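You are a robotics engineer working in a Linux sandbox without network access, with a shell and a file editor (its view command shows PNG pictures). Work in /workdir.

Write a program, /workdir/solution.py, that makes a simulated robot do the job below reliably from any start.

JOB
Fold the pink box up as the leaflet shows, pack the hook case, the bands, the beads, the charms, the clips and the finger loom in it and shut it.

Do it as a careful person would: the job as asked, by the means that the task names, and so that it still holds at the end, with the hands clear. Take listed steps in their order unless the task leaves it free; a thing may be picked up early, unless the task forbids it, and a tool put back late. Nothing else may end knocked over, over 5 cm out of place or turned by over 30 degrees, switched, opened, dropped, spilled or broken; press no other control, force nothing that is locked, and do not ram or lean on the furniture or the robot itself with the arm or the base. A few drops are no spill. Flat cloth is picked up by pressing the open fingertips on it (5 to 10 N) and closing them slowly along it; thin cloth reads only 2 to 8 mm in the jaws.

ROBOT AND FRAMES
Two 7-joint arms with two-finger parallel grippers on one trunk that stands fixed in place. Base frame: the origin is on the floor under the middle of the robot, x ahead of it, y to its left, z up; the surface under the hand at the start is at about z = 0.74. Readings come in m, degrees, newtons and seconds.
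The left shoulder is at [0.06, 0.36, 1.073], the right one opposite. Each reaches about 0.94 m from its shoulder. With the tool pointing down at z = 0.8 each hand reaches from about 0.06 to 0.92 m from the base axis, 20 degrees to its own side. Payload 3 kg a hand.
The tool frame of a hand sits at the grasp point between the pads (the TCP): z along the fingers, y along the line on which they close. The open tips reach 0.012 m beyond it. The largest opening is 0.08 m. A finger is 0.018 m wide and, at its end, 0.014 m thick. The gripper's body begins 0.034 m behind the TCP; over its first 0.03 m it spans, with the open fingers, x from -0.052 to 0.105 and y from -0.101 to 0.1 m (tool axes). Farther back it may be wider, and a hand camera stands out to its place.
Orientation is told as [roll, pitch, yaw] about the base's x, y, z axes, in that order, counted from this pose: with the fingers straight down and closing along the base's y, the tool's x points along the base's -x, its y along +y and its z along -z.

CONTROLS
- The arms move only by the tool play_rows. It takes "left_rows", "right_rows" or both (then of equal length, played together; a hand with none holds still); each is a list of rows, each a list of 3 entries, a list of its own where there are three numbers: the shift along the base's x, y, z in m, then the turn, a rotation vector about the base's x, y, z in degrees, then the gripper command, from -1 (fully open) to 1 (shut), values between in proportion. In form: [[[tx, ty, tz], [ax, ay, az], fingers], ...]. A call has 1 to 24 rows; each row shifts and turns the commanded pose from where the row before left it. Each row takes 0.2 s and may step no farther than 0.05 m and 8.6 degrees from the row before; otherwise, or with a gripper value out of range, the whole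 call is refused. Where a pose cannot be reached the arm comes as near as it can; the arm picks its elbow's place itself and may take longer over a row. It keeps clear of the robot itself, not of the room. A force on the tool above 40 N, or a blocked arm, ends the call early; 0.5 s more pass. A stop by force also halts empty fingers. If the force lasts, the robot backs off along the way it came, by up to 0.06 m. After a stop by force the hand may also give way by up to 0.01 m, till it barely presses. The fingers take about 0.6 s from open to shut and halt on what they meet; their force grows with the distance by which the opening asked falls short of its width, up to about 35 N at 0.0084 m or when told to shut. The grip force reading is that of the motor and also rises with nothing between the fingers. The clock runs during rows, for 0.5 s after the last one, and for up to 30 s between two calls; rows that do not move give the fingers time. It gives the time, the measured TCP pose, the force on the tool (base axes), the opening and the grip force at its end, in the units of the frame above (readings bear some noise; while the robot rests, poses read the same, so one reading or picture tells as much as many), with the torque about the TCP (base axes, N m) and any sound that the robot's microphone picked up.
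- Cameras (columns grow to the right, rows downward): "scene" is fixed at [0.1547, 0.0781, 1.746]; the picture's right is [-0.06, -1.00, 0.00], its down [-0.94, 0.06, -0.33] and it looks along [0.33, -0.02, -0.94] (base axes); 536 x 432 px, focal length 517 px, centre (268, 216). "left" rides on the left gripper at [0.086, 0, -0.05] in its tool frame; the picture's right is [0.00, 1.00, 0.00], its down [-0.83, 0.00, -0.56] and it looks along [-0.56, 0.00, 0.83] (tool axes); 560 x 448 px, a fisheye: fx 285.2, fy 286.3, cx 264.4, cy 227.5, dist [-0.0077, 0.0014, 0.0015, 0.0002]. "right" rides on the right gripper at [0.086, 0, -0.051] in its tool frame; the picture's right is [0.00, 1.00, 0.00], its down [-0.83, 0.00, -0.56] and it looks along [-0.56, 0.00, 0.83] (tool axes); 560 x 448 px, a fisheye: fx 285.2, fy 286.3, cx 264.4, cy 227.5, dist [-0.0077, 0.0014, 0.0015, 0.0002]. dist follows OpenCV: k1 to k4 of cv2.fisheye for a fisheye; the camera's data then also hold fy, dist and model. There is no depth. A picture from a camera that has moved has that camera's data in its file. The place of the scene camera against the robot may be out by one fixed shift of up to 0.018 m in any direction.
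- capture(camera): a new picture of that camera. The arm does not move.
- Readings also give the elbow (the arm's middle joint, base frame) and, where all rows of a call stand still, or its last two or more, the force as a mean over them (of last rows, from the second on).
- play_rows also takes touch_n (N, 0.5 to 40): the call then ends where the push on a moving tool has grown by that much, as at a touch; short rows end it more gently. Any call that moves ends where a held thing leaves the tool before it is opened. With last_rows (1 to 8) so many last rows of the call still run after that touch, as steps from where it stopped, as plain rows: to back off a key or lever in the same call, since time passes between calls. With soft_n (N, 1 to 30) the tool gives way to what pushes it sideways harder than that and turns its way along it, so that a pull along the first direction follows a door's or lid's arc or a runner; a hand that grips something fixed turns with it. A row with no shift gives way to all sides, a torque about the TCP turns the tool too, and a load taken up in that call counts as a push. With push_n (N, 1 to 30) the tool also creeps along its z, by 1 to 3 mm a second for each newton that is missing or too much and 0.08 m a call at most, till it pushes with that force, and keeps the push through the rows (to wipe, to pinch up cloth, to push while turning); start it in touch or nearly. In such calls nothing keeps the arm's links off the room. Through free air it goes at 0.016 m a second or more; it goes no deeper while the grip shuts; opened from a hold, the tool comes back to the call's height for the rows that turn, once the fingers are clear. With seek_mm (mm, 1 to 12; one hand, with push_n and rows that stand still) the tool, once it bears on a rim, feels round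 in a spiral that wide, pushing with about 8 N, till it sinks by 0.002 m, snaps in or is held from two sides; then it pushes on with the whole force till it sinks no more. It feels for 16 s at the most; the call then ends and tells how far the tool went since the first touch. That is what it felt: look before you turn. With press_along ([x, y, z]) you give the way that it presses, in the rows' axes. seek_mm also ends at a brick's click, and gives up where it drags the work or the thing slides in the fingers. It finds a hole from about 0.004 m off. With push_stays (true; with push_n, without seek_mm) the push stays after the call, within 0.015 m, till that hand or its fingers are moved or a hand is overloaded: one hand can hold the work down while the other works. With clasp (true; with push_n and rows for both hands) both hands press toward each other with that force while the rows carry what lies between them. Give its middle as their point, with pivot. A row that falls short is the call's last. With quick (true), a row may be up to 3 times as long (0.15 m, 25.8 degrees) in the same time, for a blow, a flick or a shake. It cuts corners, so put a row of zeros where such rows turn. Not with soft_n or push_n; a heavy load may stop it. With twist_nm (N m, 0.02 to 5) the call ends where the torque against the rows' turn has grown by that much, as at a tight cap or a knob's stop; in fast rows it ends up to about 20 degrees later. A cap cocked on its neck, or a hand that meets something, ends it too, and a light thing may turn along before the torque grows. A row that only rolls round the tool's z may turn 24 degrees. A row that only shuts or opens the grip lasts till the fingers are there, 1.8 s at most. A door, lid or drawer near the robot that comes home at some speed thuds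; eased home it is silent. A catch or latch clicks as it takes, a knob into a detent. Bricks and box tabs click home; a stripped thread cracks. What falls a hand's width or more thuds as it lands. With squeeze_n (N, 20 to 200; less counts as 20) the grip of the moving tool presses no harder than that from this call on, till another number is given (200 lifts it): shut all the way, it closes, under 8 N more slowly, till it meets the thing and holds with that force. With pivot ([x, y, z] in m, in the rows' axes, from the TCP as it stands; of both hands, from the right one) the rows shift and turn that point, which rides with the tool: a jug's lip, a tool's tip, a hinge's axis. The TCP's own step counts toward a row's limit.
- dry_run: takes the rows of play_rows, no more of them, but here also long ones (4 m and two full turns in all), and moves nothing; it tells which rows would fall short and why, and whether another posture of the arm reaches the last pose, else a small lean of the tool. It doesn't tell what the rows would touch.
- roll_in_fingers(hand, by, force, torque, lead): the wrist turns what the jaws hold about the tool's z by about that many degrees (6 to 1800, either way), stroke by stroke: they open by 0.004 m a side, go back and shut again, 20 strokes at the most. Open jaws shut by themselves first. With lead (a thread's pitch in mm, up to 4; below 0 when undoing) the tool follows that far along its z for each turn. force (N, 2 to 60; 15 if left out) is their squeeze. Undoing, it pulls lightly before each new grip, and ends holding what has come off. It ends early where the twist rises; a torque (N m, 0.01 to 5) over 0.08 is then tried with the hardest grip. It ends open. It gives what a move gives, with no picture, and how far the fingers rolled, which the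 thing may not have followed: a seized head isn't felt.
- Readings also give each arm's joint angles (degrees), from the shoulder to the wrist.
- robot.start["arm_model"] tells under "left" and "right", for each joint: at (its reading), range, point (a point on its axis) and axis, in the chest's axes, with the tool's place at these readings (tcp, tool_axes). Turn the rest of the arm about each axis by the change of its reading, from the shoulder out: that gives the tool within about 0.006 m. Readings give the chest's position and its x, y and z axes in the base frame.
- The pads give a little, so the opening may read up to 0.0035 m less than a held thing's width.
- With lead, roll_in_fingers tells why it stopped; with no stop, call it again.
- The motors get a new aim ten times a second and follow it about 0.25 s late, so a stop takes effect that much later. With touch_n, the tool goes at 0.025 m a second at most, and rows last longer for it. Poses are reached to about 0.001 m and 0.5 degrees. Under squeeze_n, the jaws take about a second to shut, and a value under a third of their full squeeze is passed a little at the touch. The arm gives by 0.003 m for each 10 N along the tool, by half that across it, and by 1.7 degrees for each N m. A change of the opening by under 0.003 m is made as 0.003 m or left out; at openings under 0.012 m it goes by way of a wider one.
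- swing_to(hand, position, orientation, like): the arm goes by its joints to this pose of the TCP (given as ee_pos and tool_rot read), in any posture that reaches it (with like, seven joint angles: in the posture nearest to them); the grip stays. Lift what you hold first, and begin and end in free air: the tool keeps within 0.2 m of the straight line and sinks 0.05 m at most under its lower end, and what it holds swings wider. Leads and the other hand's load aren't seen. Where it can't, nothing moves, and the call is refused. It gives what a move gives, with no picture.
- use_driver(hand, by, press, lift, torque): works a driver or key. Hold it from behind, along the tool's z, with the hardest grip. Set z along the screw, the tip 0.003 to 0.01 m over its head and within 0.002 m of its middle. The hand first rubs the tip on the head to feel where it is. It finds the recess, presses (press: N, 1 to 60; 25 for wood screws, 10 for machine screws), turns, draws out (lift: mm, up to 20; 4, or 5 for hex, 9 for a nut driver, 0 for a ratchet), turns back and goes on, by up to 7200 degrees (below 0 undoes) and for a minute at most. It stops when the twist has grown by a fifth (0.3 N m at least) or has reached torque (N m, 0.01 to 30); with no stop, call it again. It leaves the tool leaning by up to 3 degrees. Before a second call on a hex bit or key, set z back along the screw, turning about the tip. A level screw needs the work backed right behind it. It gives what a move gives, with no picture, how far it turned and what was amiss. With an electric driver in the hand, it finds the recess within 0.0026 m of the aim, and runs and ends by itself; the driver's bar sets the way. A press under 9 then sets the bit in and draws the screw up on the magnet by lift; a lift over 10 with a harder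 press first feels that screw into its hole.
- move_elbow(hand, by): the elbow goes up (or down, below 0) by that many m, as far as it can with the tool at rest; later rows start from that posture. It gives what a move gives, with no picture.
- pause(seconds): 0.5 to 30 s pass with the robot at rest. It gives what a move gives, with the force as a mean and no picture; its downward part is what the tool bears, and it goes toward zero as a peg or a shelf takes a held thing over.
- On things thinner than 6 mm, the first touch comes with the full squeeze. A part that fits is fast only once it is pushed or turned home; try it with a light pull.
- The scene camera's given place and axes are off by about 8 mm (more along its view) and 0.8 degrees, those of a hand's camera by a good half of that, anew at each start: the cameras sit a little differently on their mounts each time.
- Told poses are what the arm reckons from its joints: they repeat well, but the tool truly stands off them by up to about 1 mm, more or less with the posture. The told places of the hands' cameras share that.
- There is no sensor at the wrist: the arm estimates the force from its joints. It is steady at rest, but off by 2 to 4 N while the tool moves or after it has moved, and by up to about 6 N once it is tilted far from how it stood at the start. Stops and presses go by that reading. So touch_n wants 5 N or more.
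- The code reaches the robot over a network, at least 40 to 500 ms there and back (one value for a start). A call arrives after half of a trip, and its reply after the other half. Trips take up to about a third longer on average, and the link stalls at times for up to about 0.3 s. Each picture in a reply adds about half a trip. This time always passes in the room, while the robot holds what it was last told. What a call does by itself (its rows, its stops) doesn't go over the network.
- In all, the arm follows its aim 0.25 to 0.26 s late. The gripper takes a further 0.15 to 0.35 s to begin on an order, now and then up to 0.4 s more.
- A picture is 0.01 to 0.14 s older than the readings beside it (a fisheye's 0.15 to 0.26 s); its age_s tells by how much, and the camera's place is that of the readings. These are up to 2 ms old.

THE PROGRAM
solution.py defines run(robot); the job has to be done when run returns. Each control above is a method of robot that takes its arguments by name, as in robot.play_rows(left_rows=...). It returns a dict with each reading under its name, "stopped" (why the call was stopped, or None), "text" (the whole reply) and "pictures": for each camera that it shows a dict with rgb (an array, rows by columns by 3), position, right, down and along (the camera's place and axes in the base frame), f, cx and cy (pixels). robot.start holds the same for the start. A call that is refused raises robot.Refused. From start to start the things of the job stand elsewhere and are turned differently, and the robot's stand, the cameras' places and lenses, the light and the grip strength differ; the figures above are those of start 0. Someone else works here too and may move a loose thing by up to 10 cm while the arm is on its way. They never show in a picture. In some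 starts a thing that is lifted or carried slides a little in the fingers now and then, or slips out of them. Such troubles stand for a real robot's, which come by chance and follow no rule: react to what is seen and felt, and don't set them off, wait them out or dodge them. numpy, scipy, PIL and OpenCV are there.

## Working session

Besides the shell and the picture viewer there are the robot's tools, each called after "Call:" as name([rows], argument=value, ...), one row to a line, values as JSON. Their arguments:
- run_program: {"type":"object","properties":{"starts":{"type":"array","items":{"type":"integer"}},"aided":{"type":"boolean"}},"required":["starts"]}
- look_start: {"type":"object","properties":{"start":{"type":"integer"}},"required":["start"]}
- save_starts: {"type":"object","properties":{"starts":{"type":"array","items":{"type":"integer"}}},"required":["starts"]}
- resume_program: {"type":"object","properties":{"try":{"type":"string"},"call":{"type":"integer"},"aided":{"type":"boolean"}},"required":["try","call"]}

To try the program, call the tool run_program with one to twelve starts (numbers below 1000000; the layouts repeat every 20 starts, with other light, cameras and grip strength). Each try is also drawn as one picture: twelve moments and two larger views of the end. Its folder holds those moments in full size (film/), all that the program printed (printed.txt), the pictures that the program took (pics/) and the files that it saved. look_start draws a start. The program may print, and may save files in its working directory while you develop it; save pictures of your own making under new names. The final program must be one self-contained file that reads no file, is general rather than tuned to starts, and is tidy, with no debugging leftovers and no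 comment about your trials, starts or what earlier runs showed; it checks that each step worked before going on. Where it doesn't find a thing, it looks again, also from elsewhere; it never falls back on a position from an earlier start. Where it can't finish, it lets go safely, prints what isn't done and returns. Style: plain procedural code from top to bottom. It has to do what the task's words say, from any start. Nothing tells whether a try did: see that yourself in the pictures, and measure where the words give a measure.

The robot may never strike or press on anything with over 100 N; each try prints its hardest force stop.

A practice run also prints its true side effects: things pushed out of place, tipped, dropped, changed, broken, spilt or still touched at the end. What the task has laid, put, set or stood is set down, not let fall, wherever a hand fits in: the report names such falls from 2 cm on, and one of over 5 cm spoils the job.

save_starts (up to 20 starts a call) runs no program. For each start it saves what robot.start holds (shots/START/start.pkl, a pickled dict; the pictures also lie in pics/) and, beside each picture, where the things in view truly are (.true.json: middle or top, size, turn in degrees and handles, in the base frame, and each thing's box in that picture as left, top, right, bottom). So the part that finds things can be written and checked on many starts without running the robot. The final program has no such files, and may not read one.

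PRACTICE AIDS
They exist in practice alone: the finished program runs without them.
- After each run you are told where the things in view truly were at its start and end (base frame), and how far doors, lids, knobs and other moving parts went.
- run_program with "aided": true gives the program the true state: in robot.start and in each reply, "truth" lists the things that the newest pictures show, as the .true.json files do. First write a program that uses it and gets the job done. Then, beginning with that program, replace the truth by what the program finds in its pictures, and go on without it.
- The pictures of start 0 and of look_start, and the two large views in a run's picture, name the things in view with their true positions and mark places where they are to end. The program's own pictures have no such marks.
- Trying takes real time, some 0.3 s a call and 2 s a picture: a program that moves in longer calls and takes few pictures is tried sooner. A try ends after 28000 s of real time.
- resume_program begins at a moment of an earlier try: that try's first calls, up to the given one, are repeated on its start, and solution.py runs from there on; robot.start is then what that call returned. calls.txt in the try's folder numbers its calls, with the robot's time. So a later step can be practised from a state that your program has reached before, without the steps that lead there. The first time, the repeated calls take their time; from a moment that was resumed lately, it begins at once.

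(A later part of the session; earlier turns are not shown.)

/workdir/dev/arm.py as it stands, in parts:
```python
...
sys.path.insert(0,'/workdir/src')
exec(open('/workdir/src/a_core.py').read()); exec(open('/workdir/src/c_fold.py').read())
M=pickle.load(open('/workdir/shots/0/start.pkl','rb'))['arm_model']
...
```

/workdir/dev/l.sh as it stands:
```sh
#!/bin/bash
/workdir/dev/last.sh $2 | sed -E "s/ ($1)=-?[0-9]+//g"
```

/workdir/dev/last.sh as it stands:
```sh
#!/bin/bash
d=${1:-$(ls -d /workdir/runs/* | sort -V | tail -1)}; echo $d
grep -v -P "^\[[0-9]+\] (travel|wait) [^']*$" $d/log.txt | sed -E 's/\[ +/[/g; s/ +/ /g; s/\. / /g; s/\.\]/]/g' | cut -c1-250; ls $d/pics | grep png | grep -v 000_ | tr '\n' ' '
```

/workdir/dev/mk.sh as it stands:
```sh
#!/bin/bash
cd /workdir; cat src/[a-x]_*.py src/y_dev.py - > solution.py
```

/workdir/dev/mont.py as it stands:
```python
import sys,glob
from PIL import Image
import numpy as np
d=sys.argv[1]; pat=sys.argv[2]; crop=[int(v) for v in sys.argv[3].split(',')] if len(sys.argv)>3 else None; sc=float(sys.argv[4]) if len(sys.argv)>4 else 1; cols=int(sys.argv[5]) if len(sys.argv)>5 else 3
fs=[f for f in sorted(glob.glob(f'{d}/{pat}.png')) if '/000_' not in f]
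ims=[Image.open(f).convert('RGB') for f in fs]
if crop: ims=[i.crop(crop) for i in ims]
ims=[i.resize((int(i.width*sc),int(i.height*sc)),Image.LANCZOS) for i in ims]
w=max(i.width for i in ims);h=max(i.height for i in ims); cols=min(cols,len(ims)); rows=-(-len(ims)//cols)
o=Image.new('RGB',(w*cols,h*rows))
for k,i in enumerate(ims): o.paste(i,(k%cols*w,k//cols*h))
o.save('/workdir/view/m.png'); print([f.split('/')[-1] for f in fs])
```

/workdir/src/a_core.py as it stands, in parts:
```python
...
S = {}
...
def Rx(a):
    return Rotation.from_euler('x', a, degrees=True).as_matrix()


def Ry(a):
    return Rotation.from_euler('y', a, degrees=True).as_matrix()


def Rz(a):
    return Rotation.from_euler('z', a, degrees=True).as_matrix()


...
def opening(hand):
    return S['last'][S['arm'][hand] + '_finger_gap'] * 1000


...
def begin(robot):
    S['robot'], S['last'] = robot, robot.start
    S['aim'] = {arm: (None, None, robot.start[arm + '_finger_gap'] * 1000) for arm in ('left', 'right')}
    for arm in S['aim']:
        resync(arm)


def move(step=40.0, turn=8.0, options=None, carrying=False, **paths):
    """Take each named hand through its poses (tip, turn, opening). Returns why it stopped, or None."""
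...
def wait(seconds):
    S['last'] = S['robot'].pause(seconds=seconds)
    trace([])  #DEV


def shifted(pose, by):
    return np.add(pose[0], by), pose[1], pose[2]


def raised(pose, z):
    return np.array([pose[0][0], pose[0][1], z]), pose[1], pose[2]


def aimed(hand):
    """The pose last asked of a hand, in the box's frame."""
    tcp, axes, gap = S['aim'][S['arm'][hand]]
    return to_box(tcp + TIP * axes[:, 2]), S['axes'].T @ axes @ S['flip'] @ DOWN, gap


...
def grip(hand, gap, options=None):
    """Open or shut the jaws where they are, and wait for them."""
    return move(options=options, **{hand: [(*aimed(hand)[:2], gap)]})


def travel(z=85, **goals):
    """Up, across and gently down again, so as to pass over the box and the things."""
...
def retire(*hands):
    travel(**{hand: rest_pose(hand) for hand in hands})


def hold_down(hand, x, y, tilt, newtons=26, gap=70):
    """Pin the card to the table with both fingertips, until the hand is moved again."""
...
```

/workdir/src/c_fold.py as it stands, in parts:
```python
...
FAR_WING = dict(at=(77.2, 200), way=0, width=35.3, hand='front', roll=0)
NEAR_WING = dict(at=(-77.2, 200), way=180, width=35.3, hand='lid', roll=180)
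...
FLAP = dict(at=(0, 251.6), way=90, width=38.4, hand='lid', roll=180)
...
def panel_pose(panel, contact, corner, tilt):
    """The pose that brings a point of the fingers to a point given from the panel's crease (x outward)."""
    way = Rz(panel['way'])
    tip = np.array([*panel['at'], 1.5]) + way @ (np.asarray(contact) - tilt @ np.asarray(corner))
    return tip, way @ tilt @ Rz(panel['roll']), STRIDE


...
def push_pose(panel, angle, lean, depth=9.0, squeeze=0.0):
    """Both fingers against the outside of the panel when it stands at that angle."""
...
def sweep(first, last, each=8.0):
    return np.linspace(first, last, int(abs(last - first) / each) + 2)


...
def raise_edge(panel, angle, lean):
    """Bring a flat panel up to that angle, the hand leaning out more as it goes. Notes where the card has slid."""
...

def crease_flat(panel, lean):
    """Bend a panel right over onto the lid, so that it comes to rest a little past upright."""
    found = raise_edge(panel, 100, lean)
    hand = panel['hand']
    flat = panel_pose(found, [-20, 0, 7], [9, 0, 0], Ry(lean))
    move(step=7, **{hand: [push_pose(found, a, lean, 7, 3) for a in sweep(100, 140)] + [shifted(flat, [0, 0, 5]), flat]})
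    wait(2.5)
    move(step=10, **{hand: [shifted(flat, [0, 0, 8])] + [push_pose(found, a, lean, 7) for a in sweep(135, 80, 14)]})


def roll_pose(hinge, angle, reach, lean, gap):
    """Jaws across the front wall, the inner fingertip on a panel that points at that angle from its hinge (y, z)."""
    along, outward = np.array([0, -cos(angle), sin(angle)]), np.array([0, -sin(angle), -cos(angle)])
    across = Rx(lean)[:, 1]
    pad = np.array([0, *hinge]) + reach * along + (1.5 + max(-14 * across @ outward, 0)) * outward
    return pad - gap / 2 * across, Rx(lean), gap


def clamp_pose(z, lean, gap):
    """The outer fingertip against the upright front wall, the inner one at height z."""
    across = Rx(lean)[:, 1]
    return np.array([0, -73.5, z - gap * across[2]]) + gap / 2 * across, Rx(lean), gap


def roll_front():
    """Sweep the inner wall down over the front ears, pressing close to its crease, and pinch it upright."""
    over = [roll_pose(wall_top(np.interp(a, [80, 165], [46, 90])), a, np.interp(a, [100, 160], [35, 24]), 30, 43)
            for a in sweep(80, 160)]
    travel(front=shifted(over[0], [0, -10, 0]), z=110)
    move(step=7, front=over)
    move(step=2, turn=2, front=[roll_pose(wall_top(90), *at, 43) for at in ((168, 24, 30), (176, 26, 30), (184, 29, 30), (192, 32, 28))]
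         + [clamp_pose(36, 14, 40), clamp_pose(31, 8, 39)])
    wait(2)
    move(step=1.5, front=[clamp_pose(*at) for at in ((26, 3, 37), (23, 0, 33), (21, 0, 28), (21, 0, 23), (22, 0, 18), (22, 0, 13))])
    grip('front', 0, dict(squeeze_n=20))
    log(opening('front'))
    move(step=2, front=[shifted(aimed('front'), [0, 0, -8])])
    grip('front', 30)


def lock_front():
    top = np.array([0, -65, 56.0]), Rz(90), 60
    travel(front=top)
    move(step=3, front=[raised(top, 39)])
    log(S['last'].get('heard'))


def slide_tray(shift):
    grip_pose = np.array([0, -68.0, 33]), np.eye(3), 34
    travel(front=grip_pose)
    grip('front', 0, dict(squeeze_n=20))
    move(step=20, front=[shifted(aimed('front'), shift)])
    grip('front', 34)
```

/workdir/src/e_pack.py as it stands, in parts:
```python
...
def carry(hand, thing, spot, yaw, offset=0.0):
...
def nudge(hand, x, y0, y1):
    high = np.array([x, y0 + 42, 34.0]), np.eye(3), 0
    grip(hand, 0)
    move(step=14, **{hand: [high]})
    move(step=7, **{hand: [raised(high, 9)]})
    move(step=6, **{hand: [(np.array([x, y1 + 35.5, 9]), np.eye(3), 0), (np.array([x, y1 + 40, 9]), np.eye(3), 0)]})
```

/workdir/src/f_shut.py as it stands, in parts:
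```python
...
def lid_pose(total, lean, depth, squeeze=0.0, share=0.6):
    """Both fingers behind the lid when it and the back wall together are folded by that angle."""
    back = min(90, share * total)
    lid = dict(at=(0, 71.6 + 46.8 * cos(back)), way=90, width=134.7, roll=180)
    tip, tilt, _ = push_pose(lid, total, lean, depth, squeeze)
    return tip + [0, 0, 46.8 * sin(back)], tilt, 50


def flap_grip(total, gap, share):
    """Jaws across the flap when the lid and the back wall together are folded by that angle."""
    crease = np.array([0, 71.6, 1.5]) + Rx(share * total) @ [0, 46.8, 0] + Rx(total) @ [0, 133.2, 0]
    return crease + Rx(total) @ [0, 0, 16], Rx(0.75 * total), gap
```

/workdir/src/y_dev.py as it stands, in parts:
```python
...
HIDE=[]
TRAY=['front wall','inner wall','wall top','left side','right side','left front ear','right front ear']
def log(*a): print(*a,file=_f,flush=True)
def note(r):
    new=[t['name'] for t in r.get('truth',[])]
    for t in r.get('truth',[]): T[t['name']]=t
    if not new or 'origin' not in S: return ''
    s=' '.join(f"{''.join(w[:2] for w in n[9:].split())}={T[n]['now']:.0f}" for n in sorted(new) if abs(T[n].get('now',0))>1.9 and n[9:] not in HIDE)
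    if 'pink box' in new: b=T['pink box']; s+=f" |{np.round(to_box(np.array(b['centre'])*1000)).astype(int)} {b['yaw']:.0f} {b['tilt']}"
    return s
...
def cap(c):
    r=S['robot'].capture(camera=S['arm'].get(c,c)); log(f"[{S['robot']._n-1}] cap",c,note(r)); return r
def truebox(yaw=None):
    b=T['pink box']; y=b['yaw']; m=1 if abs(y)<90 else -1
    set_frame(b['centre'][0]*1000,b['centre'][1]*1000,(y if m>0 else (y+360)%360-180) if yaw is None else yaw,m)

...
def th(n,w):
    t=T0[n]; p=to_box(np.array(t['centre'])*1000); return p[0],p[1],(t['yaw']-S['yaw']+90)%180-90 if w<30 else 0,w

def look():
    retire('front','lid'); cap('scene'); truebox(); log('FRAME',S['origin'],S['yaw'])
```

```bash
cd /workdir; dev/last.sh runs/035_start0 | tail -22; sed -n '/^def run/,$p' runs/035_start0/solution.py | head -30;  sed -n '/^def clamp_pose/,/^def /p' runs/035_start0/solution.py
```

```text
[15] cap front frwa=90 inwa=31 lefrea=90 rifrea=90 wato=98 |[1 3 1] -3 0
[16] f[0.5 -56.3 20.4] F[1 1 3] g34 frwa=90 inwa=44 lefrea=90 rifrea=90 wato=98 |[1 3 1] -3 0
[17] cap front frwa=90 inwa=44 lefrea=90 rifrea=90 wato=98 |[1 3 1] -3 0
[18] f[0.2 -58.4 19.5] F[2 3 1] g27 frwa=89 inwa=52 lefrea=90 rifrea=90 wato=98 |[1 3 2] -3 0
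1.7
[19] cap front frwa=89 inwa=52 lefrea=90 rifrea=90 wato=98 |[1 3 2] -3 0
[20] f[0.2 -61.6 19.1] F[2 4 0] g22 frwa=89 inwa=61 lefrea=90 rifrea=90 wato=97 |[1 2 2] -3 0
2.5
[21] cap front frwa=89 inwa=61 lefrea=90 rifrea=90 wato=97 |[1 2 2] -3 0
[22] f[-0.2 -62.8 19.5] F[1 9 1] g19 frwa=89 inwa=68 lefrea=90 rifrea=90 wato=93 |[1 2 1] -3 0
15.4
[23] cap front frwa=89 inwa=68 lefrea=90 rifrea=90 wato=93 |[1 2 1] -3 0
[24] f[-0.4 -65.1 19.8] F[1 8 0] g16 frwa=89 inwa=86 lefrea=90 rifrea=90 wato=81 |[0 1 1] -3 0
20.2
[25] cap front frwa=89 inwa=86 lefrea=90 rifrea=90 wato=81 |[0 1 1] -3 0
[26] f[-0.1 -68 20.4] F[0 3 5] g9 frwa=90 inwa=107 lefrea=90 rifrea=90 wato=74 |[0 1 2] -3 0
35.1
[27] cap front frwa=90 inwa=107 lefrea=90 rifrea=90 wato=74 |[0 1 2] -3 0
[28] f[-0.4 -68.1 20.6] F[2 1 0] g30 frwa=90 inwa=102 lefrea=90 rifrea=90 wato=77 |[0 1 2] -3 0
[30] cap front frwa=90 lebaea=73 ribaea=72 wato=78 |[0 1 2] -3 0
[31] cap scene frwa=90 lebaea=73 ribaea=72 wato=78 |[0 1 2] -3 0
100_scene.png 103_right.png 106_right.png 108_right.png 110_right.png 112_right.png 114_right.png 116_right.png 119_right.png 121_right.png 123_right.png 125_right.png 127_right.png 130_right.png 133_right.png 134_scene.png def run(robot):
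    begin(robot); note(robot.start); set_frame(553,-37,-3.2,1)
    S['aim']['left']=S['aim']['left'][:2]+(70,)
    travel(front=roll_pose((-71.6,1.5), 35, 90, 30, 48), z=110)
    move(step=8, front=[roll_pose((-71.6,1.5), a, np.interp(a,[35,90],[90,85]), 30, 48) for a in sweep(35,90)])
    cap('front')
    for a0,a1 in ((90,135),(135,160),(160,178)):
        move(step=6, front=[roll_pose((np.interp(a,[90,180],[-71.6,-64.7]),np.interp(a,[90,180],[55,48.7])), a, np.interp(a,[90,180],[31,32]), 30, 48) for a in sweep(a0,a1)])
        cap('front')
    for z,l,g in ((42,22,45),(34,13,41),(26,5,37),(19,0,33)):
        if move(step=3, front=[clamp_pose(z,l,g)]): return
        cap('front')
    for g in (27,21,15,10,0):
        move(step=2, front=[(clamp_pose(19,0,max(g,10))[0],np.eye(3),g)]*3)
        log(S['last']['right_gripper_force'])
        cap('front')
    move(step=2, front=[(clamp_pose(19,0,10)[0],np.eye(3),30)]*3)
    retire('front')
    cap('front'); cap('scene')
def clamp_pose(z, lean, gap):
    """The outer fingertip against the upright front wall, the inner one at height z."""
    across = Rx(lean)[:, 1]
    return np.array([0, -73.5, z - gap * across[2]]) + gap / 2 * across, Rx(lean), gap


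np.set_printoptions(precision=1,suppress=True,linewidth=200)
_f=open('log.txt','w'); T={}; _g=open('joints.txt','w')
def log(*a): print(*a,file=_f,flush=True)
```

```bash
cd /workdir; python - <<'E'
import re
s=open('src/c_fold.py').read()
a=s.index('    move(step=1.5, front=[clamp_pose(*at)'); b=s.index('def lock_front')
s=s[:a]+'''    move(step=1.5, front=[clamp_pose(*at) for at in ((26, 3, 37), (22, 0, 33), (19, 0, 28), (18, 0, 22), (19, 0, 16))])
    move(step=1, front=[(*clamp_pose(22, 0, 10)[:2], 0)])
    grip('front', 0)
    log(opening('front'))
    move(step=2, front=[shifted(aimed('front'), [0, 0, -9])])
    grip('front', 30)


'''+s[b:]
open('src/c_fold.py','w').write(s)
E
dev/mk.sh <<'E'
def run(robot):
    begin(robot); note(robot.start); truebox()
    for a in ('left','right'): S['aim'][a]=S['aim'][a][:2]+(0,)
    HIDE.extend(['left back ear','right back ear'])
    hold_down('lid',0,165,Rx(-8)@Rz(-90),24)
    roll_front()
    lock_front(); look()
E
```

```text
(no output)
```

Call:
resume_program(try="046_start0", call=90, aided=true)

```text
start 0: the program ran to its end; ended at 270 s after 19 calls; force stops 0; side effects: none; picture: runs/051_start0/film.png
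truly, at the start (base frame, m): pink box middle [0.547, -0.035, 0.741], turned -3.0 degrees; hook case middle [0.468, -0.328, 0.748], turned 177.0 degrees; pink box inside top [0.547, -0.034, 0.743], turned -3.0 degrees; bands middle [0.43, 0.358, 0.75], turned -51.0 degrees; beads middle [0.73, 0.337, 0.75], turned 147.0 degrees; charms middle [0.5, 0.336, 0.75], turned 171.0 degrees; clips middle [0.497, -0.255, 0.748], turned -115.0 degrees; finger loom middle [0.58, -0.271, 0.751], turned -18.0 degrees; pink box wall top middle [0.54, -0.157, 0.741], turned to -0.0 degrees (shut 90.0, open 0.0); pink box inner wall middle [0.538, -0.184, 0.741], turned to 0.0 degrees (shut 90.0, open 0.0); pink box front wall middle [0.541, -0.13, 0.741], turned to -0.0 degrees (shut 90.0, open 0.0); pink box lid flap middle [0.563, 0.235, 0.741], turned to 0.0 degrees (shut 90.0, open 0.0); pink box left front ear middle [0.436, -0.126, 0.741], turned to -0.0 degrees (shut 90.0, open 0.0); pink box right front ear middle [0.646, -0.139, 0.741], turned to -0.0 degrees (shut 90.0, open 0.0); pink box lid middle [0.558, 0.15, 0.741], turned to 0.0 degrees (shut 90.0, open 0.0); pink box left side middle [0.442, -0.029, 0.741], turned to -0.0 degrees (shut 90.0, open 0.0)
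truly, at the end (base frame, m): pink box middle [0.55, -0.035, 0.742], turned -3.0 degrees; hook case middle [0.468, -0.328, 0.748], turned 177.0 degrees; pink box inside top [0.55, -0.033, 0.743], turned -3.0 degrees; bands middle [0.43, 0.358, 0.75], turned -51.0 degrees; beads middle [0.73, 0.337, 0.75], turned 147.0 degrees; charms middle [0.5, 0.336, 0.75], turned 171.0 degrees; clips middle [0.497, -0.255, 0.748], turned -115.0 degrees; finger loom middle [0.58, -0.271, 0.751], turned -18.0 degrees; pink box lid flap middle [0.564, 0.235, 0.742], turned to 0.1 degrees (shut 90.0, open 0.0); pink box wall top middle [0.547, -0.103, 0.79], turned to 70.3 degrees (shut 90.0, open 0.0); pink box front wall middle [0.546, -0.107, 0.765], turned to 89.6 degrees (shut 90.0, open 0.0); pink box inner wall middle [0.547, -0.099, 0.768], turned to 107.0 degrees (shut 90.0, open 0.0); pink box right front ear middle [0.599, -0.106, 0.766], turned to 89.6 degrees (shut 90.0, open 0.0); pink box lid middle [0.56, 0.15, 0.741], turned to 0.0 degrees (shut 90.0, open 0.0); pink box left lid wing middle [0.465, 0.158, 0.742], turned to 0.2 degrees (shut 90.0, open 0.0); pink box right lid wing middle [0.655, 0.148, 0.742], turned to 0.2 degrees (shut 90.0, open 0.0)
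truly, parts that move: pink box wall top turns from 90 (shut) to 0 (open) degrees: -0 at the start, -0 to 98 on the way, 70.3 at the end; pink box inner wall turns from 90 (shut) to 0 (open) degrees: 0 at the start, 0 to 108.1 on the way, 107 at the end; pink box front wall turns from 90 (shut) to 0 (open) degrees: -0 at the start, -0 to 90.6 on the way, 89.6 at the end; pink box lid flap turns from 90 (shut) to 0 (open) degrees: 0 at the start, 0 to 0.1 on the way, 0.1 at the end; pink box left front ear turns from 90 (shut) to 0 (open) degrees: -0 at the start, -0 to 93.3 on the way, 89.6 at the end; pink box right front ear turns from 90 (shut) to 0 (open) degrees: -0 at the start, -0 to 93.2 on the way, 89.6 at the end; pink box lid turns from 90 (shut) to 0 (open) degrees: 0 at the start, -0.1 to 1 on the way, 0 at the end; pink box left side turns from 90 (shut) to 0 (open) degrees: -0 at the start, -0 to -0 on the way, -0 at the end
```

```bash
cd /workdir; dev/last.sh
```

```text
/workdir/runs/051_start0
[3] hold_down l[0.7 165.5 4.1] F[-2 3 14] g70 risi=84 |[0 0 1] -3 0
[4] hold_down l[0.8 165.4 4 ] F[-5 5 24] g70 risi=84 |[0 0 1] -3 0
[7] roll_front f[0.3 -70.3 49.3] F[1 -1 5] g43 frwa=85 inwa=8 lefrea=91 rifrea=91 wato=64 |[0 0 1] -3 0
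[8] roll_front f[-0 -53.6 29.9] F[0 -1 6] g40 frwa=91 inwa=18 lefrea=93 rifrea=93 wato=98 |[0 0 1] -3 0
[10] roll_front f[0.2 -64.1 20.4] F[3 1 5] g20 frwa=89 inwa=62 lefrea=90 rifrea=90 wato=96 |[0 0 1] -3 0
[11] roll_front f[-0.3 -66 22.6] F[2 6 1] g16 frwa=89 inwa=82 lefrea=90 rifrea=90 wato=83 |[0 -1 3] -3 1
[12] grip f[-0.4 -66.1 22.6] F[3 6 1] g16 frwa=89 inwa=83 lefrea=90 rifrea=90 wato=83 |[0 -1 3] -3 1
15.9
[13] roll_front f[-0.4 -66.3 20.6] F[-2 -1 20] g16 frwa=90 inwa=85 lefrea=90 rifrea=90 wato=80 |[0 -1 1] -3 0
[14] grip f[-0.8 -67 20.3] F[1 0 -1] g30 frwa=90 inwa=108 lefrea=90 rifrea=90 wato=70 |[0 -1 2] -3 0
[17] lock_front f[-0.5 -64.1 50.6] F[-2 -5 28] g60 frwa=90 inwa=107 lefrea=90 rifrea=90 wato=71 |[0 -1 1] -3 0
None
[19] cap scene frwa=90 inwa=107 lefrea=90 rifrea=90 wato=70 |[0 -1 2] -3 0
FRAME [550 -35 740] -3.0
122_scene.png 144_scene.png 
```

```bash
cd /workdir; python - <<'E'
import re
s=open('src/c_fold.py').read()
a=s.index('    move(step=1.5, front=[clamp_pose(*at)'); b=s.index('def lock_front')
s=s[:a]+'''    move(step=2, front=[clamp_pose(*at) for at in ((24, 2, 38), (16, 0, 34), (9, 0, 30))])
    move(step=1.5, front=[clamp_pose(*at) for at in ((8, 0, 25), (9, 0, 20), (9, 0, 15))])
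    move(step=1, front=[(*clamp_pose(9, 0, 10)[:2], 0)])
    grip('front', 0)
    log(opening('front'))
    grip('front', 30)


'''+s[b:]
open('src/c_fold.py','w').write(s)
E
dev/mk.sh <<'E'
def run(robot):
    begin(robot); note(robot.start); truebox()
    for a in ('left','right'): S['aim'][a]=S['aim'][a][:2]+(0,)
    HIDE.extend(['left back ear','right back ear'])
    hold_down('lid',0,165,Rx(-8)@Rz(-90),24)
    roll_front()
    lock_front(); look()
E
```

```text
(no output)
```

Call:
resume_program(try="046_start0", call=90, aided=true)

```text
start 0: the program ran to its end; ended at 268 s after 19 calls; force stops 1, the hardest at 40 N; side effects: none; picture: runs/052_start0/film.png
truly, at the start (base frame, m): pink box middle [0.547, -0.035, 0.741], turned -3.0 degrees; hook case middle [0.468, -0.328, 0.748], turned 177.0 degrees; pink box inside top [0.547, -0.034, 0.743], turned -3.0 degrees; bands middle [0.43, 0.358, 0.75], turned -51.0 degrees; beads middle [0.73, 0.337, 0.75], turned 147.0 degrees; charms middle [0.5, 0.336, 0.75], turned 171.0 degrees; clips middle [0.497, -0.255, 0.748], turned -115.0 degrees; finger loom middle [0.58, -0.271, 0.751], turned -18.0 degrees; pink box wall top middle [0.54, -0.157, 0.741], turned to -0.0 degrees (shut 90.0, open 0.0); pink box inner wall middle [0.538, -0.184, 0.741], turned to 0.0 degrees (shut 90.0, open 0.0); pink box front wall middle [0.541, -0.13, 0.741], turned to -0.0 degrees (shut 90.0, open 0.0); pink box lid flap middle [0.563, 0.235, 0.741], turned to 0.0 degrees (shut 90.0, open 0.0); pink box left front ear middle [0.436, -0.126, 0.741], turned to -0.0 degrees (shut 90.0, open 0.0); pink box right front ear middle [0.646, -0.139, 0.741], turned to -0.0 degrees (shut 90.0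, open 0.0); pink box lid middle [0.558, 0.15, 0.741], turned to 0.0 degrees (shut 90.0, open 0.0); pink box left side middle [0.442, -0.029, 0.741], turned to -0.0 degrees (shut 90.0, open 0.0)
truly, at the end (base frame, m): pink box middle [0.551, -0.034, 0.742], turned -3.0 degrees; hook case middle [0.468, -0.328, 0.748], turned 177.0 degrees; pink box inside top [0.551, -0.032, 0.743], turned -3.0 degrees; bands middle [0.43, 0.358, 0.75], turned -51.0 degrees; beads middle [0.73, 0.337, 0.75], turned 147.0 degrees; charms middle [0.5, 0.336, 0.75], turned 171.0 degrees; clips middle [0.497, -0.255, 0.748], turned -115.0 degrees; finger loom middle [0.58, -0.271, 0.751], turned -18.0 degrees; pink box lid flap middle [0.563, 0.236, 0.742], turned to 0.1 degrees (shut 90.0, open 0.0); pink box wall top middle [0.548, -0.103, 0.789], turned to 88.6 degrees (shut 90.0, open 0.0); pink box front wall middle [0.547, -0.106, 0.765], turned to 89.4 degrees (shut 90.0, open 0.0); pink box inner wall middle [0.548, -0.099, 0.766], turned to 90.6 degrees (shut 90.0, open 0.0); pink box right front ear middle [0.6, -0.105, 0.765], turned to 89.6 degrees (shut 90.0, open 0.0); pink box lid middle [0.559, 0.151, 0.742], turned to -0.0 degrees (shut 90.0, open 0.0); pink box left lid wing middle [0.465, 0.158, 0.742], turned to 0.2 degrees (shut 90.0, open 0.0); pink box right lid wing middle [0.654, 0.149, 0.742], turned to 0.2 degrees (shut 90.0, open 0.0)
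truly, parts that move: pink box wall top turns from 90 (shut) to 0 (open) degrees: -0 at the start, -0 to 98.4 on the way, 88.6 at the end; pink box inner wall turns from 90 (shut) to 0 (open) degrees: 0 at the start, 0 to 104.3 on the way, 90.6 at the end; pink box front wall turns from 90 (shut) to 0 (open) degrees: -0 at the start, -0 to 90.6 on the way, 89.4 at the end; pink box lid flap turns from 90 (shut) to 0 (open) degrees: 0 at the start, 0 to 0.1 on the way, 0.1 at the end; pink box left front ear turns from 90 (shut) to 0 (open) degrees: -0 at the start, -0 to 93.3 on the way, 89.6 at the end; pink box right front ear turns from 90 (shut) to 0 (open) degrees: -0 at the start, -0 to 93.2 on the way, 89.6 at the end; pink box lid turns from 90 (shut) to 0 (open) degrees: 0 at the start, -0.1 to 0.1 on the way, -0 at the end; pink box left side turns from 90 (shut) to 0 (open) degrees: -0 at the start, -0 to -0 on the way, -0 at the end
```

```bash
cd /workdir; dev/last.sh
```

```text
/workdir/runs/052_start0
[3] hold_down l[0.7 165.5 4.1] F[-2 3 14] g70 risi=84 |[0 0 1] -3 0
[4] hold_down l[0.8 165.4 4 ] F[-5 5 24] g70 risi=84 |[0 0 1] -3 0
[7] roll_front f[0.3 -70.3 49.3] F[1 -1 5] g43 frwa=85 inwa=8 lefrea=91 rifrea=91 wato=64 |[0 0 1] -3 0
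[8] roll_front f[-0 -53.6 29.9] F[0 -1 6] g40 frwa=91 inwa=18 lefrea=93 rifrea=93 wato=98 |[0 0 1] -3 0
[10] roll_front f[0.3 -58.5 10.8] F[2 -2 5] g30 frwa=90 inwa=52 lefrea=90 rifrea=90 wato=98 |[0 0 1] -3 0
[11] roll_front f[0.5 -65.2 9.7] F[5 -1 3] g17 frwa=89 inwa=92 lefrea=90 rifrea=90 wato=77 |[0 0 1] -3 0
[12] roll_front f[0.8 -68.6 10 ] F[2 -1 1] g9 ['stopped in row 2 (left hand): the force on the tool passed its limit at 40 N (the readings are from after the stop); the commanded pose is now the measured one'] frwa=90 inwa=104 lefrea=90 rifrea=90 wat
[13] grip f[0.8 -68.6 10 ] F[1 -1 0] g9 frwa=90 inwa=104 lefrea=90 rifrea=90 wato=76 |[0 0 2] -3 0
9.2
[14] grip f[0.8 -68.6 10 ] F[2 0 1] g30 frwa=90 inwa=100 lefrea=90 rifrea=90 wato=78 |[0 0 2] -3 0
[17] lock_front f[-0.1 -64.4 48.9] F[-3 -3 24] g60 ['heard: click, click'] frwa=91 inwa=91 lefrea=91 rifrea=91 wato=88 |[1 0 1] -3 0
click, click
[19] cap scene frwa=89 inwa=91 lefrea=90 rifrea=90 wato=89 |[1 0 2] -3 0
FRAME [551 -34 740] -3.0
122_scene.png 144_scene.png 
```

```bash
cd /workdir; dev/mk.sh <<'E'
def run(robot):
    begin(robot); note(robot.start); truebox()
    for a in ('left','right'): S['aim'][a]=S['aim'][a][:2]+(0,)
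    hold_down('lid',0,165,Rx(-8)@Rz(-90),14)
    roll_front(); lock_front(); look()
    if T['pink box front wall']['now']<85: return
    HIDE.extend(TRAY)
    for n,x in (('charms',49),('bands',-49),('beads',0)):
        carry('lid',th(n,43),(x,-5),0)
        nudge('lid',x,-5,-33)
    retire('lid')
    carry('front',th('loom',26),(37,19),0,-10)
    carry('front',th('clips',36),(-39,16),35)
    carry('front',th('hook',20),(8,49),0,-12)
    slide_tray([0,-80,0]); look()
    hold_down('front',-55,200,Ry(-25)); crease_flat(dict(FAR_WING,hand='lid'),24); look()
    hold_down('front',35,200,Ry(22)); crease_flat(NEAR_WING,18); look()
    hold_down('front',0,145,Rx(18)@Rz(90),28); crease_flat(FLAP,28); look()
E
```

```text
(no output)
```

Call:
resume_program(try="046_start0", call=90, aided=true)

```text
start 0: the program ran to its end; ended at 509 s after 133 calls; force stops 0; side effects: none; picture: runs/053_start0/film.png
truly, at the start (base frame, m): pink box middle [0.547, -0.035, 0.741], turned -3.0 degrees; hook case middle [0.468, -0.328, 0.748], turned 177.0 degrees; pink box inside top [0.547, -0.034, 0.743], turned -3.0 degrees; bands middle [0.43, 0.358, 0.75], turned -51.0 degrees; beads middle [0.73, 0.337, 0.75], turned 147.0 degrees; charms middle [0.5, 0.336, 0.75], turned 171.0 degrees; clips middle [0.497, -0.255, 0.748], turned -115.0 degrees; finger loom middle [0.58, -0.271, 0.751], turned -18.0 degrees; pink box wall top middle [0.54, -0.157, 0.741], turned to -0.0 degrees (shut 90.0, open 0.0); pink box inner wall middle [0.538, -0.184, 0.741], turned to 0.0 degrees (shut 90.0, open 0.0); pink box front wall middle [0.541, -0.13, 0.741], turned to -0.0 degrees (shut 90.0, open 0.0); pink box lid flap middle [0.563, 0.235, 0.741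], turned to 0.0 degrees (shut 90.0, open 0.0); pink box left front ear middle [0.436, -0.126, 0.741], turned to -0.0 degrees (shut 90.0, open 0.0); pink box right front ear middle [0.646, -0.139, 0.741], turned to -0.0 degrees (shut 90.0, open 0.0); pink box lid middle [0.558, 0.15, 0.741], turned to 0.0 degrees (shut 90.0, open 0.0); pink box left side middle [0.442, -0.029, 0.741], turned to -0.0 degrees (shut 90.0, open 0.0)
truly, at the end (base frame, m): pink box middle [0.55, -0.111, 0.742], turned -3.0 degrees; hook case middle [0.561, -0.061, 0.752], turned 177.0 degrees; pink box inside top [0.55, -0.109, 0.743], turned -3.0 degrees; bands middle [0.5, -0.14, 0.754], turned -48.0 degrees; beads middle [0.55, -0.141, 0.754], turned 150.0 degrees; charms middle [0.599, -0.144, 0.754], turned 168.0 degrees; clips middle [0.512, -0.093, 0.752], turned -80.0 degrees; finger loom middle [0.588, -0.093, 0.754], turned -3.0 degrees; pink box lid flap middle [0.565, 0.14, 0.761], turned to 91.2 degrees (shut 90.0, open 0.0); pink box wall top middle [0.546, -0.179, 0.789], turned to 87.7 degrees (shut 90.0, open 0.0); pink box front wall middle [0.546, -0.182, 0.765], turned to 89.4 degrees (shut 90.0, open 0.0); pink box inner wall middle [0.547, -0.175, 0.766], turned to 91.5 degrees (shut 90.0, open 0.0); pink box right front ear middle [0.599, -0.182, 0.765], turned to 89.6 degrees (shut 90.0, open 0.0); pink box left lid wing middle [0.485, 0.082, 0.759], turned to 93.4 degrees (shut 90.0, open 0.0); pink box lid middle [0.561, 0.074, 0.741], turned to 0.1 degrees (shut 90.0, open 0.0); pink box right lid wing middle [0.638, 0.073, 0.759], turned to 90.7 degrees (shut 90.0, open 0.0)
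truly, parts that move: pink box wall top turns from 90 (shut) to 0 (open) degrees: -0 at the start, -0 to 98.1 on the way, 87.7 at the end; pink box inner wall turns from 90 (shut) to 0 (open) degrees: 0 at the start, 0 to 108.7 on the way, 91.5 at the end; pink box front wall turns from 90 (shut) to 0 (open) degrees: -0 at the start, -0 to 90.6 on the way, 89.4 at the end; pink box lid flap turns from 90 (shut) to 0 (open) degrees: 0 at the start, 0 to 160.5 on the way, 91.2 at the end; pink box left front ear turns from 90 (shut) to 0 (open) degrees: -0 at the start, -0 to 93.6 on the way, 89.6 at the end; pink box right front ear turns from 90 (shut) to 0 (open) degrees: -0 at the start, -0 to 93.6 on the way, 89.6 at the end; pink box lid turns from 90 (shut) to 0 (open) degrees: 0 at the start, -0.1 to 0.4 on the way, 0.1 at the end; pink box left side turns from 90 (shut) to 0 (open) degrees: -0 at the start, -0 to 89.2 on the way, 89.1 at the end
```

```bash
cd /workdir; dev/last.sh | grep -v -E "catch_edge|hold_down|carry|nudge"; tail -3 runs/053_start0/calls.txt
```

```text
/workdir/runs/053_start0
[7] roll_front f[0.4 -70.2 49.4] F[0 -2 5] g43 frwa=85 inwa=8 lefrea=90 rifrea=90 wato=64 |[0 0 1] -3 0
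[8] roll_front f[0.4 -53.6 29.4] F[0 0 4] g40 frwa=91 inwa=20 lefrea=94 rifrea=94 wato=97 |[0 0 1] -3 0
[10] roll_front f[0.8 -58.6 11.3] F[1 -1 0] g30 ['stopped in row 11 (right hand): the held thing left the tool; the commanded pose is now the measured one'] frwa=90 inwa=52 lefrea=90 rifrea=90 wato=98 |[0 0 1] -3 0
[11] roll_front f[0.7 -58.7 11.1] F[3 -1 4] g30 frwa=90 inwa=52 lefrea=90 rifrea=90 wato=98 |[0 0 1] -3 0
[12] roll_front f[-0.4 -65.2 10.2] F[3 1 3] g17 frwa=89 inwa=91 lefrea=90 rifrea=90 wato=78 |[0 0 1] -3 0
[13] roll_front f[-0.3 -68.2 10.3] F[2 -1 3] g9 frwa=90 inwa=109 lefrea=90 rifrea=90 wato=72 |[0 1 2] -3 0
[14] grip f[-0.3 -68.1 10.3] F[2 0 2] g9 frwa=90 inwa=109 lefrea=90 rifrea=90 wato=72 |[0 1 2] -3 0
8.9
[15] grip f[-0.5 -68.1 10.3] F[1 0 -1] g30 frwa=90 inwa=103 lefrea=90 rifrea=90 wato=76 |[0 1 2] -3 0
[18] lock_front f[-0 -63.9 49.1] F[-2 -3 23] g60 ['heard: click, click'] frwa=91 inwa=92 lefrea=91 rifrea=91 wato=88 |[0 0 1] -3 0
click, click
[20] cap scene frwa=89 inwa=91 lefrea=90 rifrea=90 wato=88 |[0 1 2] -3 0
FRAME [550 -33 740] -3.0
42.1
[28] grip l[49.1 -5.3 33.7] F[2 1 -2] g0 ribaea=91 |[0 0 1] -3 0
42.1
[39] grip l[-48.6 -5.4 33.7] F[0 0 -3] g0 lebaea=94 |[0 0 1] -3 0
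42.1
[50] grip l[0.2 -4.3 33.8] F[1 2 -2] g0 lebaea=94 |[0 0 1] -3 0
25.1
34.6
19.400000000000002
[78] grip f[-0.4 -67.5 32.7] F[2 0 1] g9 lebaea=94 |[0 2 1] -3 0
[79] slide_tray f[-0.9 -147 33 ] F[1 0 -1] g9 lebaea=94 |[-1 -78 2] -3 0
[80] grip f[-0.8 -147 32.9] F[1 0 -1] g34 lebaea=94 |[-1 -78 1] -3 0
[82] cap scene |[-1 -78 1] -3 0
FRAME [545 -111 740] -3.0
[93] raise_edge l[80.4 200.7 26.7] F[7 2 -1] g20 lebaea=94 ribaea=91 riliwi=92 |[-5 3 2] -3 0
[94] crease_flat l[45.9 201.1 13.9] F[2 2 5] g20 lebaea=94 ribaea=91 riliwi=159 |[-5 3 2] -3 0
[96] crease_flat l[88.3 200.1 24.9] F[1 0 0] g20 lebaea=94 ribaea=91 riliwi=91 |[-4 3 2] -3 0
[98] cap scene riliwi=91 |[-4 2 1] -3 0
FRAME [541 -109 740] -3.0
[111] raise_edge l[-83.3 199.7 20.2] F[-5 1 0] g20 lebaea=94 leliwi=68 ribaea=91 riliwi=91 |[11 0 2] -3 0
[112] crease_flat l[-49.5 199.9 8.4] F[-5 4 11] g20 lebaea=94 leliwi=162 ribaea=91 riliwi=91 |[11 0 1] -3 0
[114] crease_flat l[-91.2 200.2 19.5] F[1 1 0] g20 lebaea=94 leliwi=93 ribaea=91 riliwi=91 |[10 0 2] -3 0
[116] cap scene leliwi=93 |[9 -1 1] -3 0
FRAME [550 -110 740] -3.0
[128] raise_edge l[-0 255.5 30 ] F[1 4 0] g20 lebaea=94 leliwi=93 lifl=98 ribaea=91 riliwi=91 |[0 -1 2] -3 0
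[129] crease_flat l[0.7 223.3 15.1] F[2 3 4] g20 lebaea=94 leliwi=93 lifl=159 ribaea=91 riliwi=91 |[0 -1 2] -3 0
[131] crease_flat l[0.6 266.2 28.5] F[1 -1 0] g20 lebaea=94 leliwi=93 lifl=91 ribaea=91 riliwi=91 |[0 -1 1] -3 0
[133] cap scene leliwi=93 lifl=91 |[0 -1 2] -3 0
FRAME [550 -111 740] -3.0
122_scene.png 145_scene.png 213_scene.png 230_scene.png 249_scene.png 267_scene.png 
221 504.2 s play_rows
222 508.5 s play_rows
223 508.7 s capture
```

```bash
cd /workdir; python dev/mont.py runs/053_start0/pics '267_scene' 180,100,440,300 4 1; for r in 041 042 043; do echo "== $r"; sed -n '/^def run/,$p' runs/${r}_start0/solution.py; done; dev/l.sh 'lebaea|ribaea|frwa|inwa|wato|lefrea|rifrea' runs/043_start0 | tail -30
```

```text
['267_scene.png']
== 041
def run(robot):
    begin(robot); note(robot.start); set_frame(557,-109,-2,1)
    for a in ('left','right'): S['aim'][a]=S['aim'][a][:2]+(0,)
    p=(np.array([0,-68,58.]),Rx(25)@Rz(90),60)
    travel(front=p)
    move(step=3,front=[raised(p,44)])
    travel(lid=flap_grip(0,36))
    grip('lid',0,dict(squeeze_n=20))
    move(step=14,lid=[flap_grip(t,0) for t in sweep(0,48)])
    grip('lid',80)
    move(step=20,lid=[shifted(aimed('lid'),Rx(36)@[0,0,40])])
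    cap('scene')
    travel(z=150,lid=shifted(lid_pose(25,25,25,0),[0,25,0]))
    move(step=10,lid=[lid_pose(25,25,25,0)])
    for a,b in ((25,50),(50,80),(80,110)):
        move(step=14,lid=[lid_pose(t,30,25,2) for t in sweep(a,b)])
    cap('scene')
    move(step=10,front=[raised(p,62),shifted(raised(p,62),[0,-24,0]),shifted(raised(p,30),[0,-24,0]),shifted(raised(p,30),[0,-14.5,0])])
    for t in (120,130,140,150,160,170,176,180,183):
        if move(step=8,lid=[lid_pose(t,30,25,2)]): break
        if t in (130,150,160): cap('front')
    cap('front'); wait(6)
    move(step=5,lid=[shifted(aimed('lid'),[0,20,40])])
    cap('front')
    move(front=[shifted(aimed('front'),[0,-60,20])])
    cap('front')
    retire('lid','front'); cap('scene')
== 042
def run(robot):
    HIDE.extend(TRAY)
    begin(robot); note(robot.start); set_frame(557,-109,-2,1)
    for a in ('left','right'): S['aim'][a]=S['aim'][a][:2]+(0,)
    p=(np.array([0,-68,58.]),Rx(25)@Rz(90),60)
    travel(front=p)
    move(step=3,front=[raised(p,42)])
    travel(lid=flap_grip(0,36,0))
    grip('lid',0,dict(squeeze_n=20))
    move(step=14,lid=[flap_grip(t,0,0.3) for t in sweep(0,56)]+[flap_grip(t,0,np.interp(t,[22,56],[0,0.3])) for t in sweep(56,22)])
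    grip('lid',50)
    move(step=20,lid=[shifted(aimed('lid'),Rx(16)@[0,0,40])])
    travel(z=120,lid=shifted(lid_pose(22,25,30,0,0),[0,25,0]))
    move(step=10,lid=[lid_pose(22,25,30,0,0)])
    for a,b in ((22,35),(35,50),(50,80),(80,110)):
        move(step=10,lid=[lid_pose(t,28,30,3,np.interp(t,[22,60],[0,0.55])) for t in sweep(a,b)])
    cap('scene')
    move(step=10,front=[raised(p,62),shifted(raised(p,62),[0,-24,0]),shifted(raised(p,30),[0,-24,0]),shifted(raised(p,30),[0,-14.5,0])])
    for t in (120,130,140,150,160,170,176,180,183):
        if move(step=8,lid=[lid_pose(t,30,30,2)]): break
        if t in (130,150,160): cap('front')
    cap('front'); wait(6)
    move(step=5,lid=[shifted(aimed('lid'),[0,20,40])])
    cap('front')
    move(front=[shifted(aimed('front'),[0,-60,20])])
    cap('front')
    retire('lid','front'); cap('scene')
== 043
def run(robot):
    begin(robot); note(robot.start); truebox()
    elbows_out()
    start_pair(FAR_SIDE,NEAR_SIDE,105); squeeze_pair(FAR_SIDE,NEAR_SIDE,140)
    look(); fold_ears(-1,122)
    look(); fold_ears(1,162)
    look(); raise_front()
    retire('front','lid'); hold_down('lid',0,165,Rx(-8)@Rz(-90),24)
    roll_front(); lock_front(); look()
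    HIDE.extend(TRAY)
    for n,x in (('charms',49),('bands',-49),('beads',0)):
        carry('lid',th(n,43),(x,-5),0)
        nudge('lid',x,-5,-33)
    retire('lid')
    carry('front',th('loom',26),(37,19),0,-10)
    carry('front',th('clips',36),(-39,16),35)
    carry('front',th('hook',20),(8,49),0,-12)
    slide_tray([0,-80,0]); look()
    hold_down('front',-55,200,Ry(-25)); crease_flat(dict(FAR_WING,hand='lid'),24); look()
    hold_down('front',35,200,Ry(22)); crease_flat(NEAR_WING,18); look()
    hold_down('front',0,145,Rx(18)@Rz(90),28); crease_flat(FLAP,28); look()
[192] catch_edge l[-117.9 200.2 1.6] F[-3 2 3] g20 riliwi=90 |[3 -2 1] -4 0
[193] catch_edge l[-112.7 200.1 1.8] F[-3 3 3] g20 riliwi=90 |[5 -3 1] -5 0
[194] catch_edge l[-108.3 199.7 1.5] F[-4 2 4] g20 riliwi=90 |[6 -4 1] -6 0
[195] catch_edge l[-103.5 199.7 1.6] F[-4 4 5] g20 riliwi=89 |[7 -5 1] -7 0
[196] catch_edge l[-102.7 199.6 1.8] F[-4 2 5] g20 riliwi=89 |[8 -5 1] -7 0
[197] catch_edge l[-101.6 199.5 1.8] F[0 1 0] g20 riliwi=89 |[8 -5 1] -8 0
[198] raise_edge l[-121.7 200 2.1] F[3 1 -2] g20 riliwi=89 |[8 -5 1] -8 0
[201] catch_edge l[-129 198.7 1.4] F[1 1 3] g20 riliwi=89 |[8 -5 1] -8 0
[202] catch_edge l[-117.4 198.7 1.4] F[-2 3 2] g20 riliwi=89 |[8 -5 1] -8 0
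[203] catch_edge l[-112.2 198.8 1.4] F[-2 2 3] g20 riliwi=89 |[8 -5 1] -8 0
[204] catch_edge l[-108.2 199 1.4] F[-2 3 3] g20 riliwi=89 |[8 -5 1] -8 0
[205] catch_edge l[-102.4 198.7 1.4] F[-2 2 3] g20 riliwi=89 |[8 -5 1] -8 0
[206] catch_edge l[-102.4 198.5 1.6] F[-2 2 4] g20 riliwi=89 |[8 -5 1] -8 0
[207] catch_edge l[-101.5 198.3 1.7] F[1 1 -1] g20 riliwi=89 |[8 -5 1] -8 0
[208] raise_edge l[-121.2 198.6 2.1] F[3 2 0] g20 riliwi=89 |[8 -5 1] -8 0
[211] catch_edge l[-129.6 199.3 1.6] F[-1 2 2] g20 riliwi=89 |[8 -5 1] -8 0
[212] catch_edge l[-117.2 199.8 1.6] F[-1 2 4] g20 riliwi=89 |[8 -5 1] -8 0
[213] catch_edge l[-111 199.8 1.4] F[-2 3 4] g20 riliwi=89 |[8 -5 1] -8 0
[214] catch_edge l[-105.5 199 1.4] F[-5 2 4] g20 riliwi=89 |[8 -5 1] -8 0
[215] catch_edge l[-100 199.1 1.5] F[-2 4 3] g20 riliwi=89 |[9 -6 1] -8 0
[216] catch_edge l[-100 199.2 1.5] F[-1 4 3] g20 riliwi=89 |[9 -6 1] -8 0
[217] raise_edge l[-119.6 199.4 1.3] F[6 3 4] g20 riliwi=89 |[9 -6 1] -8 0
[220] catch_edge l[-128.9 199.4 1.8] F[1 2 1] g20 riliwi=89 |[9 -6 1] -8 0
[221] catch_edge l[-116.3 198.7 1.7] F[-1 1 -1] g20 riliwi=89 |[9 -6 1] -8 0
[222] catch_edge l[-111.1 198.9 1.5] F[-1 2 1] g20 riliwi=89 |[9 -6 1] -8 0
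[223] catch_edge l[-105.8 198.8 1.5] F[-1 2 0] g20 riliwi=89 |[9 -6 1] -8 0
[224] catch_edge l[-100.6 198.8 1.6] F[-1 0 -2] g20 riliwi=89 |[9 -6 1] -8 0
[225] catch_edge l[-100.7 198.9 1.6] F[0 0 -2] g20 riliwi=89 |[9 -6 1] -8 0
[226] raise_edge l[-120.5 199.3 1.9] F[2 1 -2] g20 riliwi=89 |[9 -6 1] -8 0
049_scene.png 071_scene.png 091_scene.png 127_scene.png 196_scene.png 223_scene.png 
```

View /workdir/view/m.png

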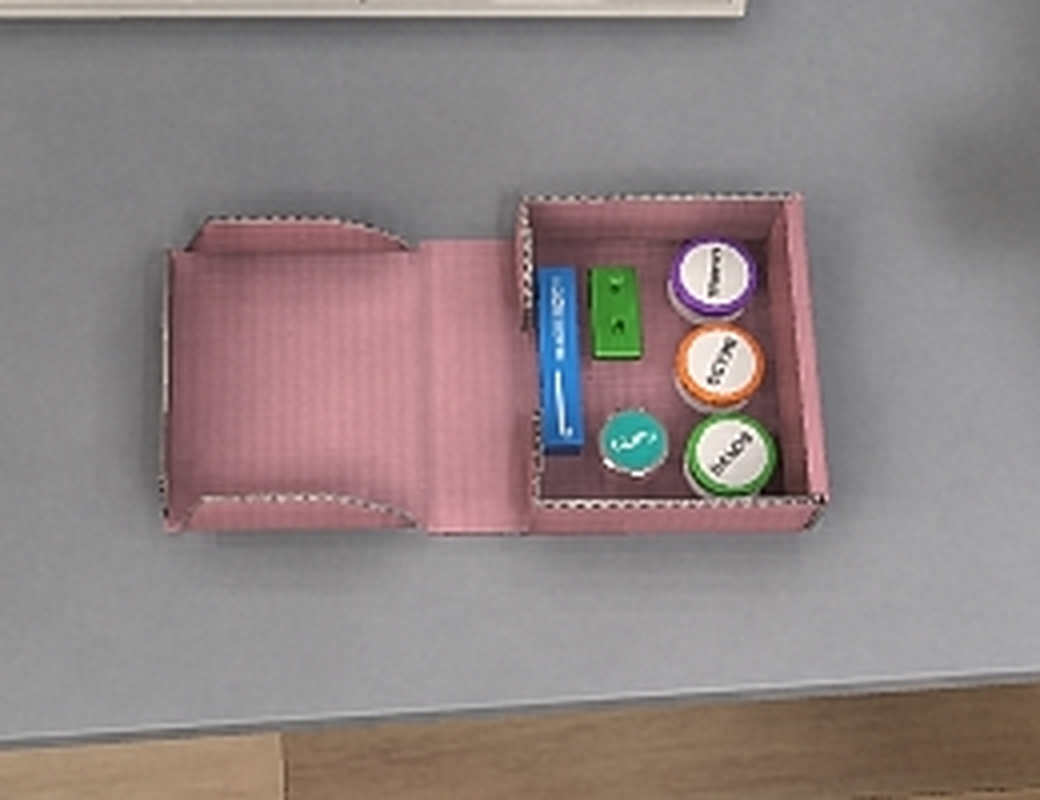

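```bash
cd /workdir; python - <<'E'
s=open('src/c_fold.py').read()
a=s.index('def crease_flat'); b=s.index('def roll_pose')
s=s[:a]+'''def press_flat(panel, lean, height):
    """Bend a standing panel right over onto the lid, so that it comes to rest a little past upright."""
    hand = panel['hand']
    flat = panel_pose(panel, [-20, 0, height], [9, 0, 0], Ry(lean))
    move(step=7, **{hand: [push_pose(panel, a, lean, 7, 3) for a in sweep(100, 140)] + [shifted(flat, [0, 0, 5]), flat]})
    wait(2.5)
    move(step=10, **{hand: [shifted(flat, [0, 0, 8])] + [push_pose(panel, a, lean, 7) for a in sweep(135, 80, 14)]})


def crease_flat(panel, lean, height=7):
    press_flat(raise_edge(panel, 100, lean), lean, height)


'''+s[b:]
open('src/c_fold.py','w').write(s)
E
dev/mk.sh <<'E'
def run(robot):
    HIDE.extend(TRAY)
    begin(robot); note(robot.start); truebox()
    for a in ('left','right'): S['aim'][a]=S['aim'][a][:2]+(0,)
    p=(np.array([0,-73,58.]),Rx(35)@Rz(90),60)
    travel(front=p)
    move(step=3,front=[raised(p,42)])
    travel(lid=push_pose(FLAP,75,28,7)); press_flat(FLAP,28,0)
    travel(lid=flap_grip(0,44,0))
    grip('lid',0,dict(squeeze_n=20))
    move(step=14,lid=[flap_grip(t,0,0.3) for t in sweep(0,56)]+[flap_grip(t,0,np.interp(t,[22,56],[0,0.3])) for t in sweep(56,22)])
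    grip('lid',50)
    move(step=20,lid=[shifted(aimed('lid'),Rx(16)@[0,0,40])])
    cap('scene')
    travel(z=120,lid=shifted(lid_pose(20,25,30,0,0),[0,35,0]))
    move(step=10,lid=[lid_pose(20,25,30,0,0)])
    for a,b in ((22,35),(35,50),(50,80),(80,110),(110,130),(130,150)):
        move(step=10,lid=[lid_pose(t,30,30,3,np.interp(t,[22,60,110],[0,0.55,0.8])) for t in sweep(a,b)])
    cap('scene'); cap('front')
    for t in (156,162,167,172,176,180,183):
        if move(step=6,lid=[lid_pose(t,30,30,2)]): break
        if t in (162,172): cap('front')
    cap('front'); wait(6)
    move(step=3,lid=[shifted(aimed('lid'),[0,0,15])])
    move(step=8,lid=[shifted(aimed('lid'),[0,20,40])])
    cap('front')
    move(front=[shifted(aimed('front'),[0,-60,30])])
    cap('front')
    retire('lid','front'); cap('scene')
E
```

```text
(no output)
```

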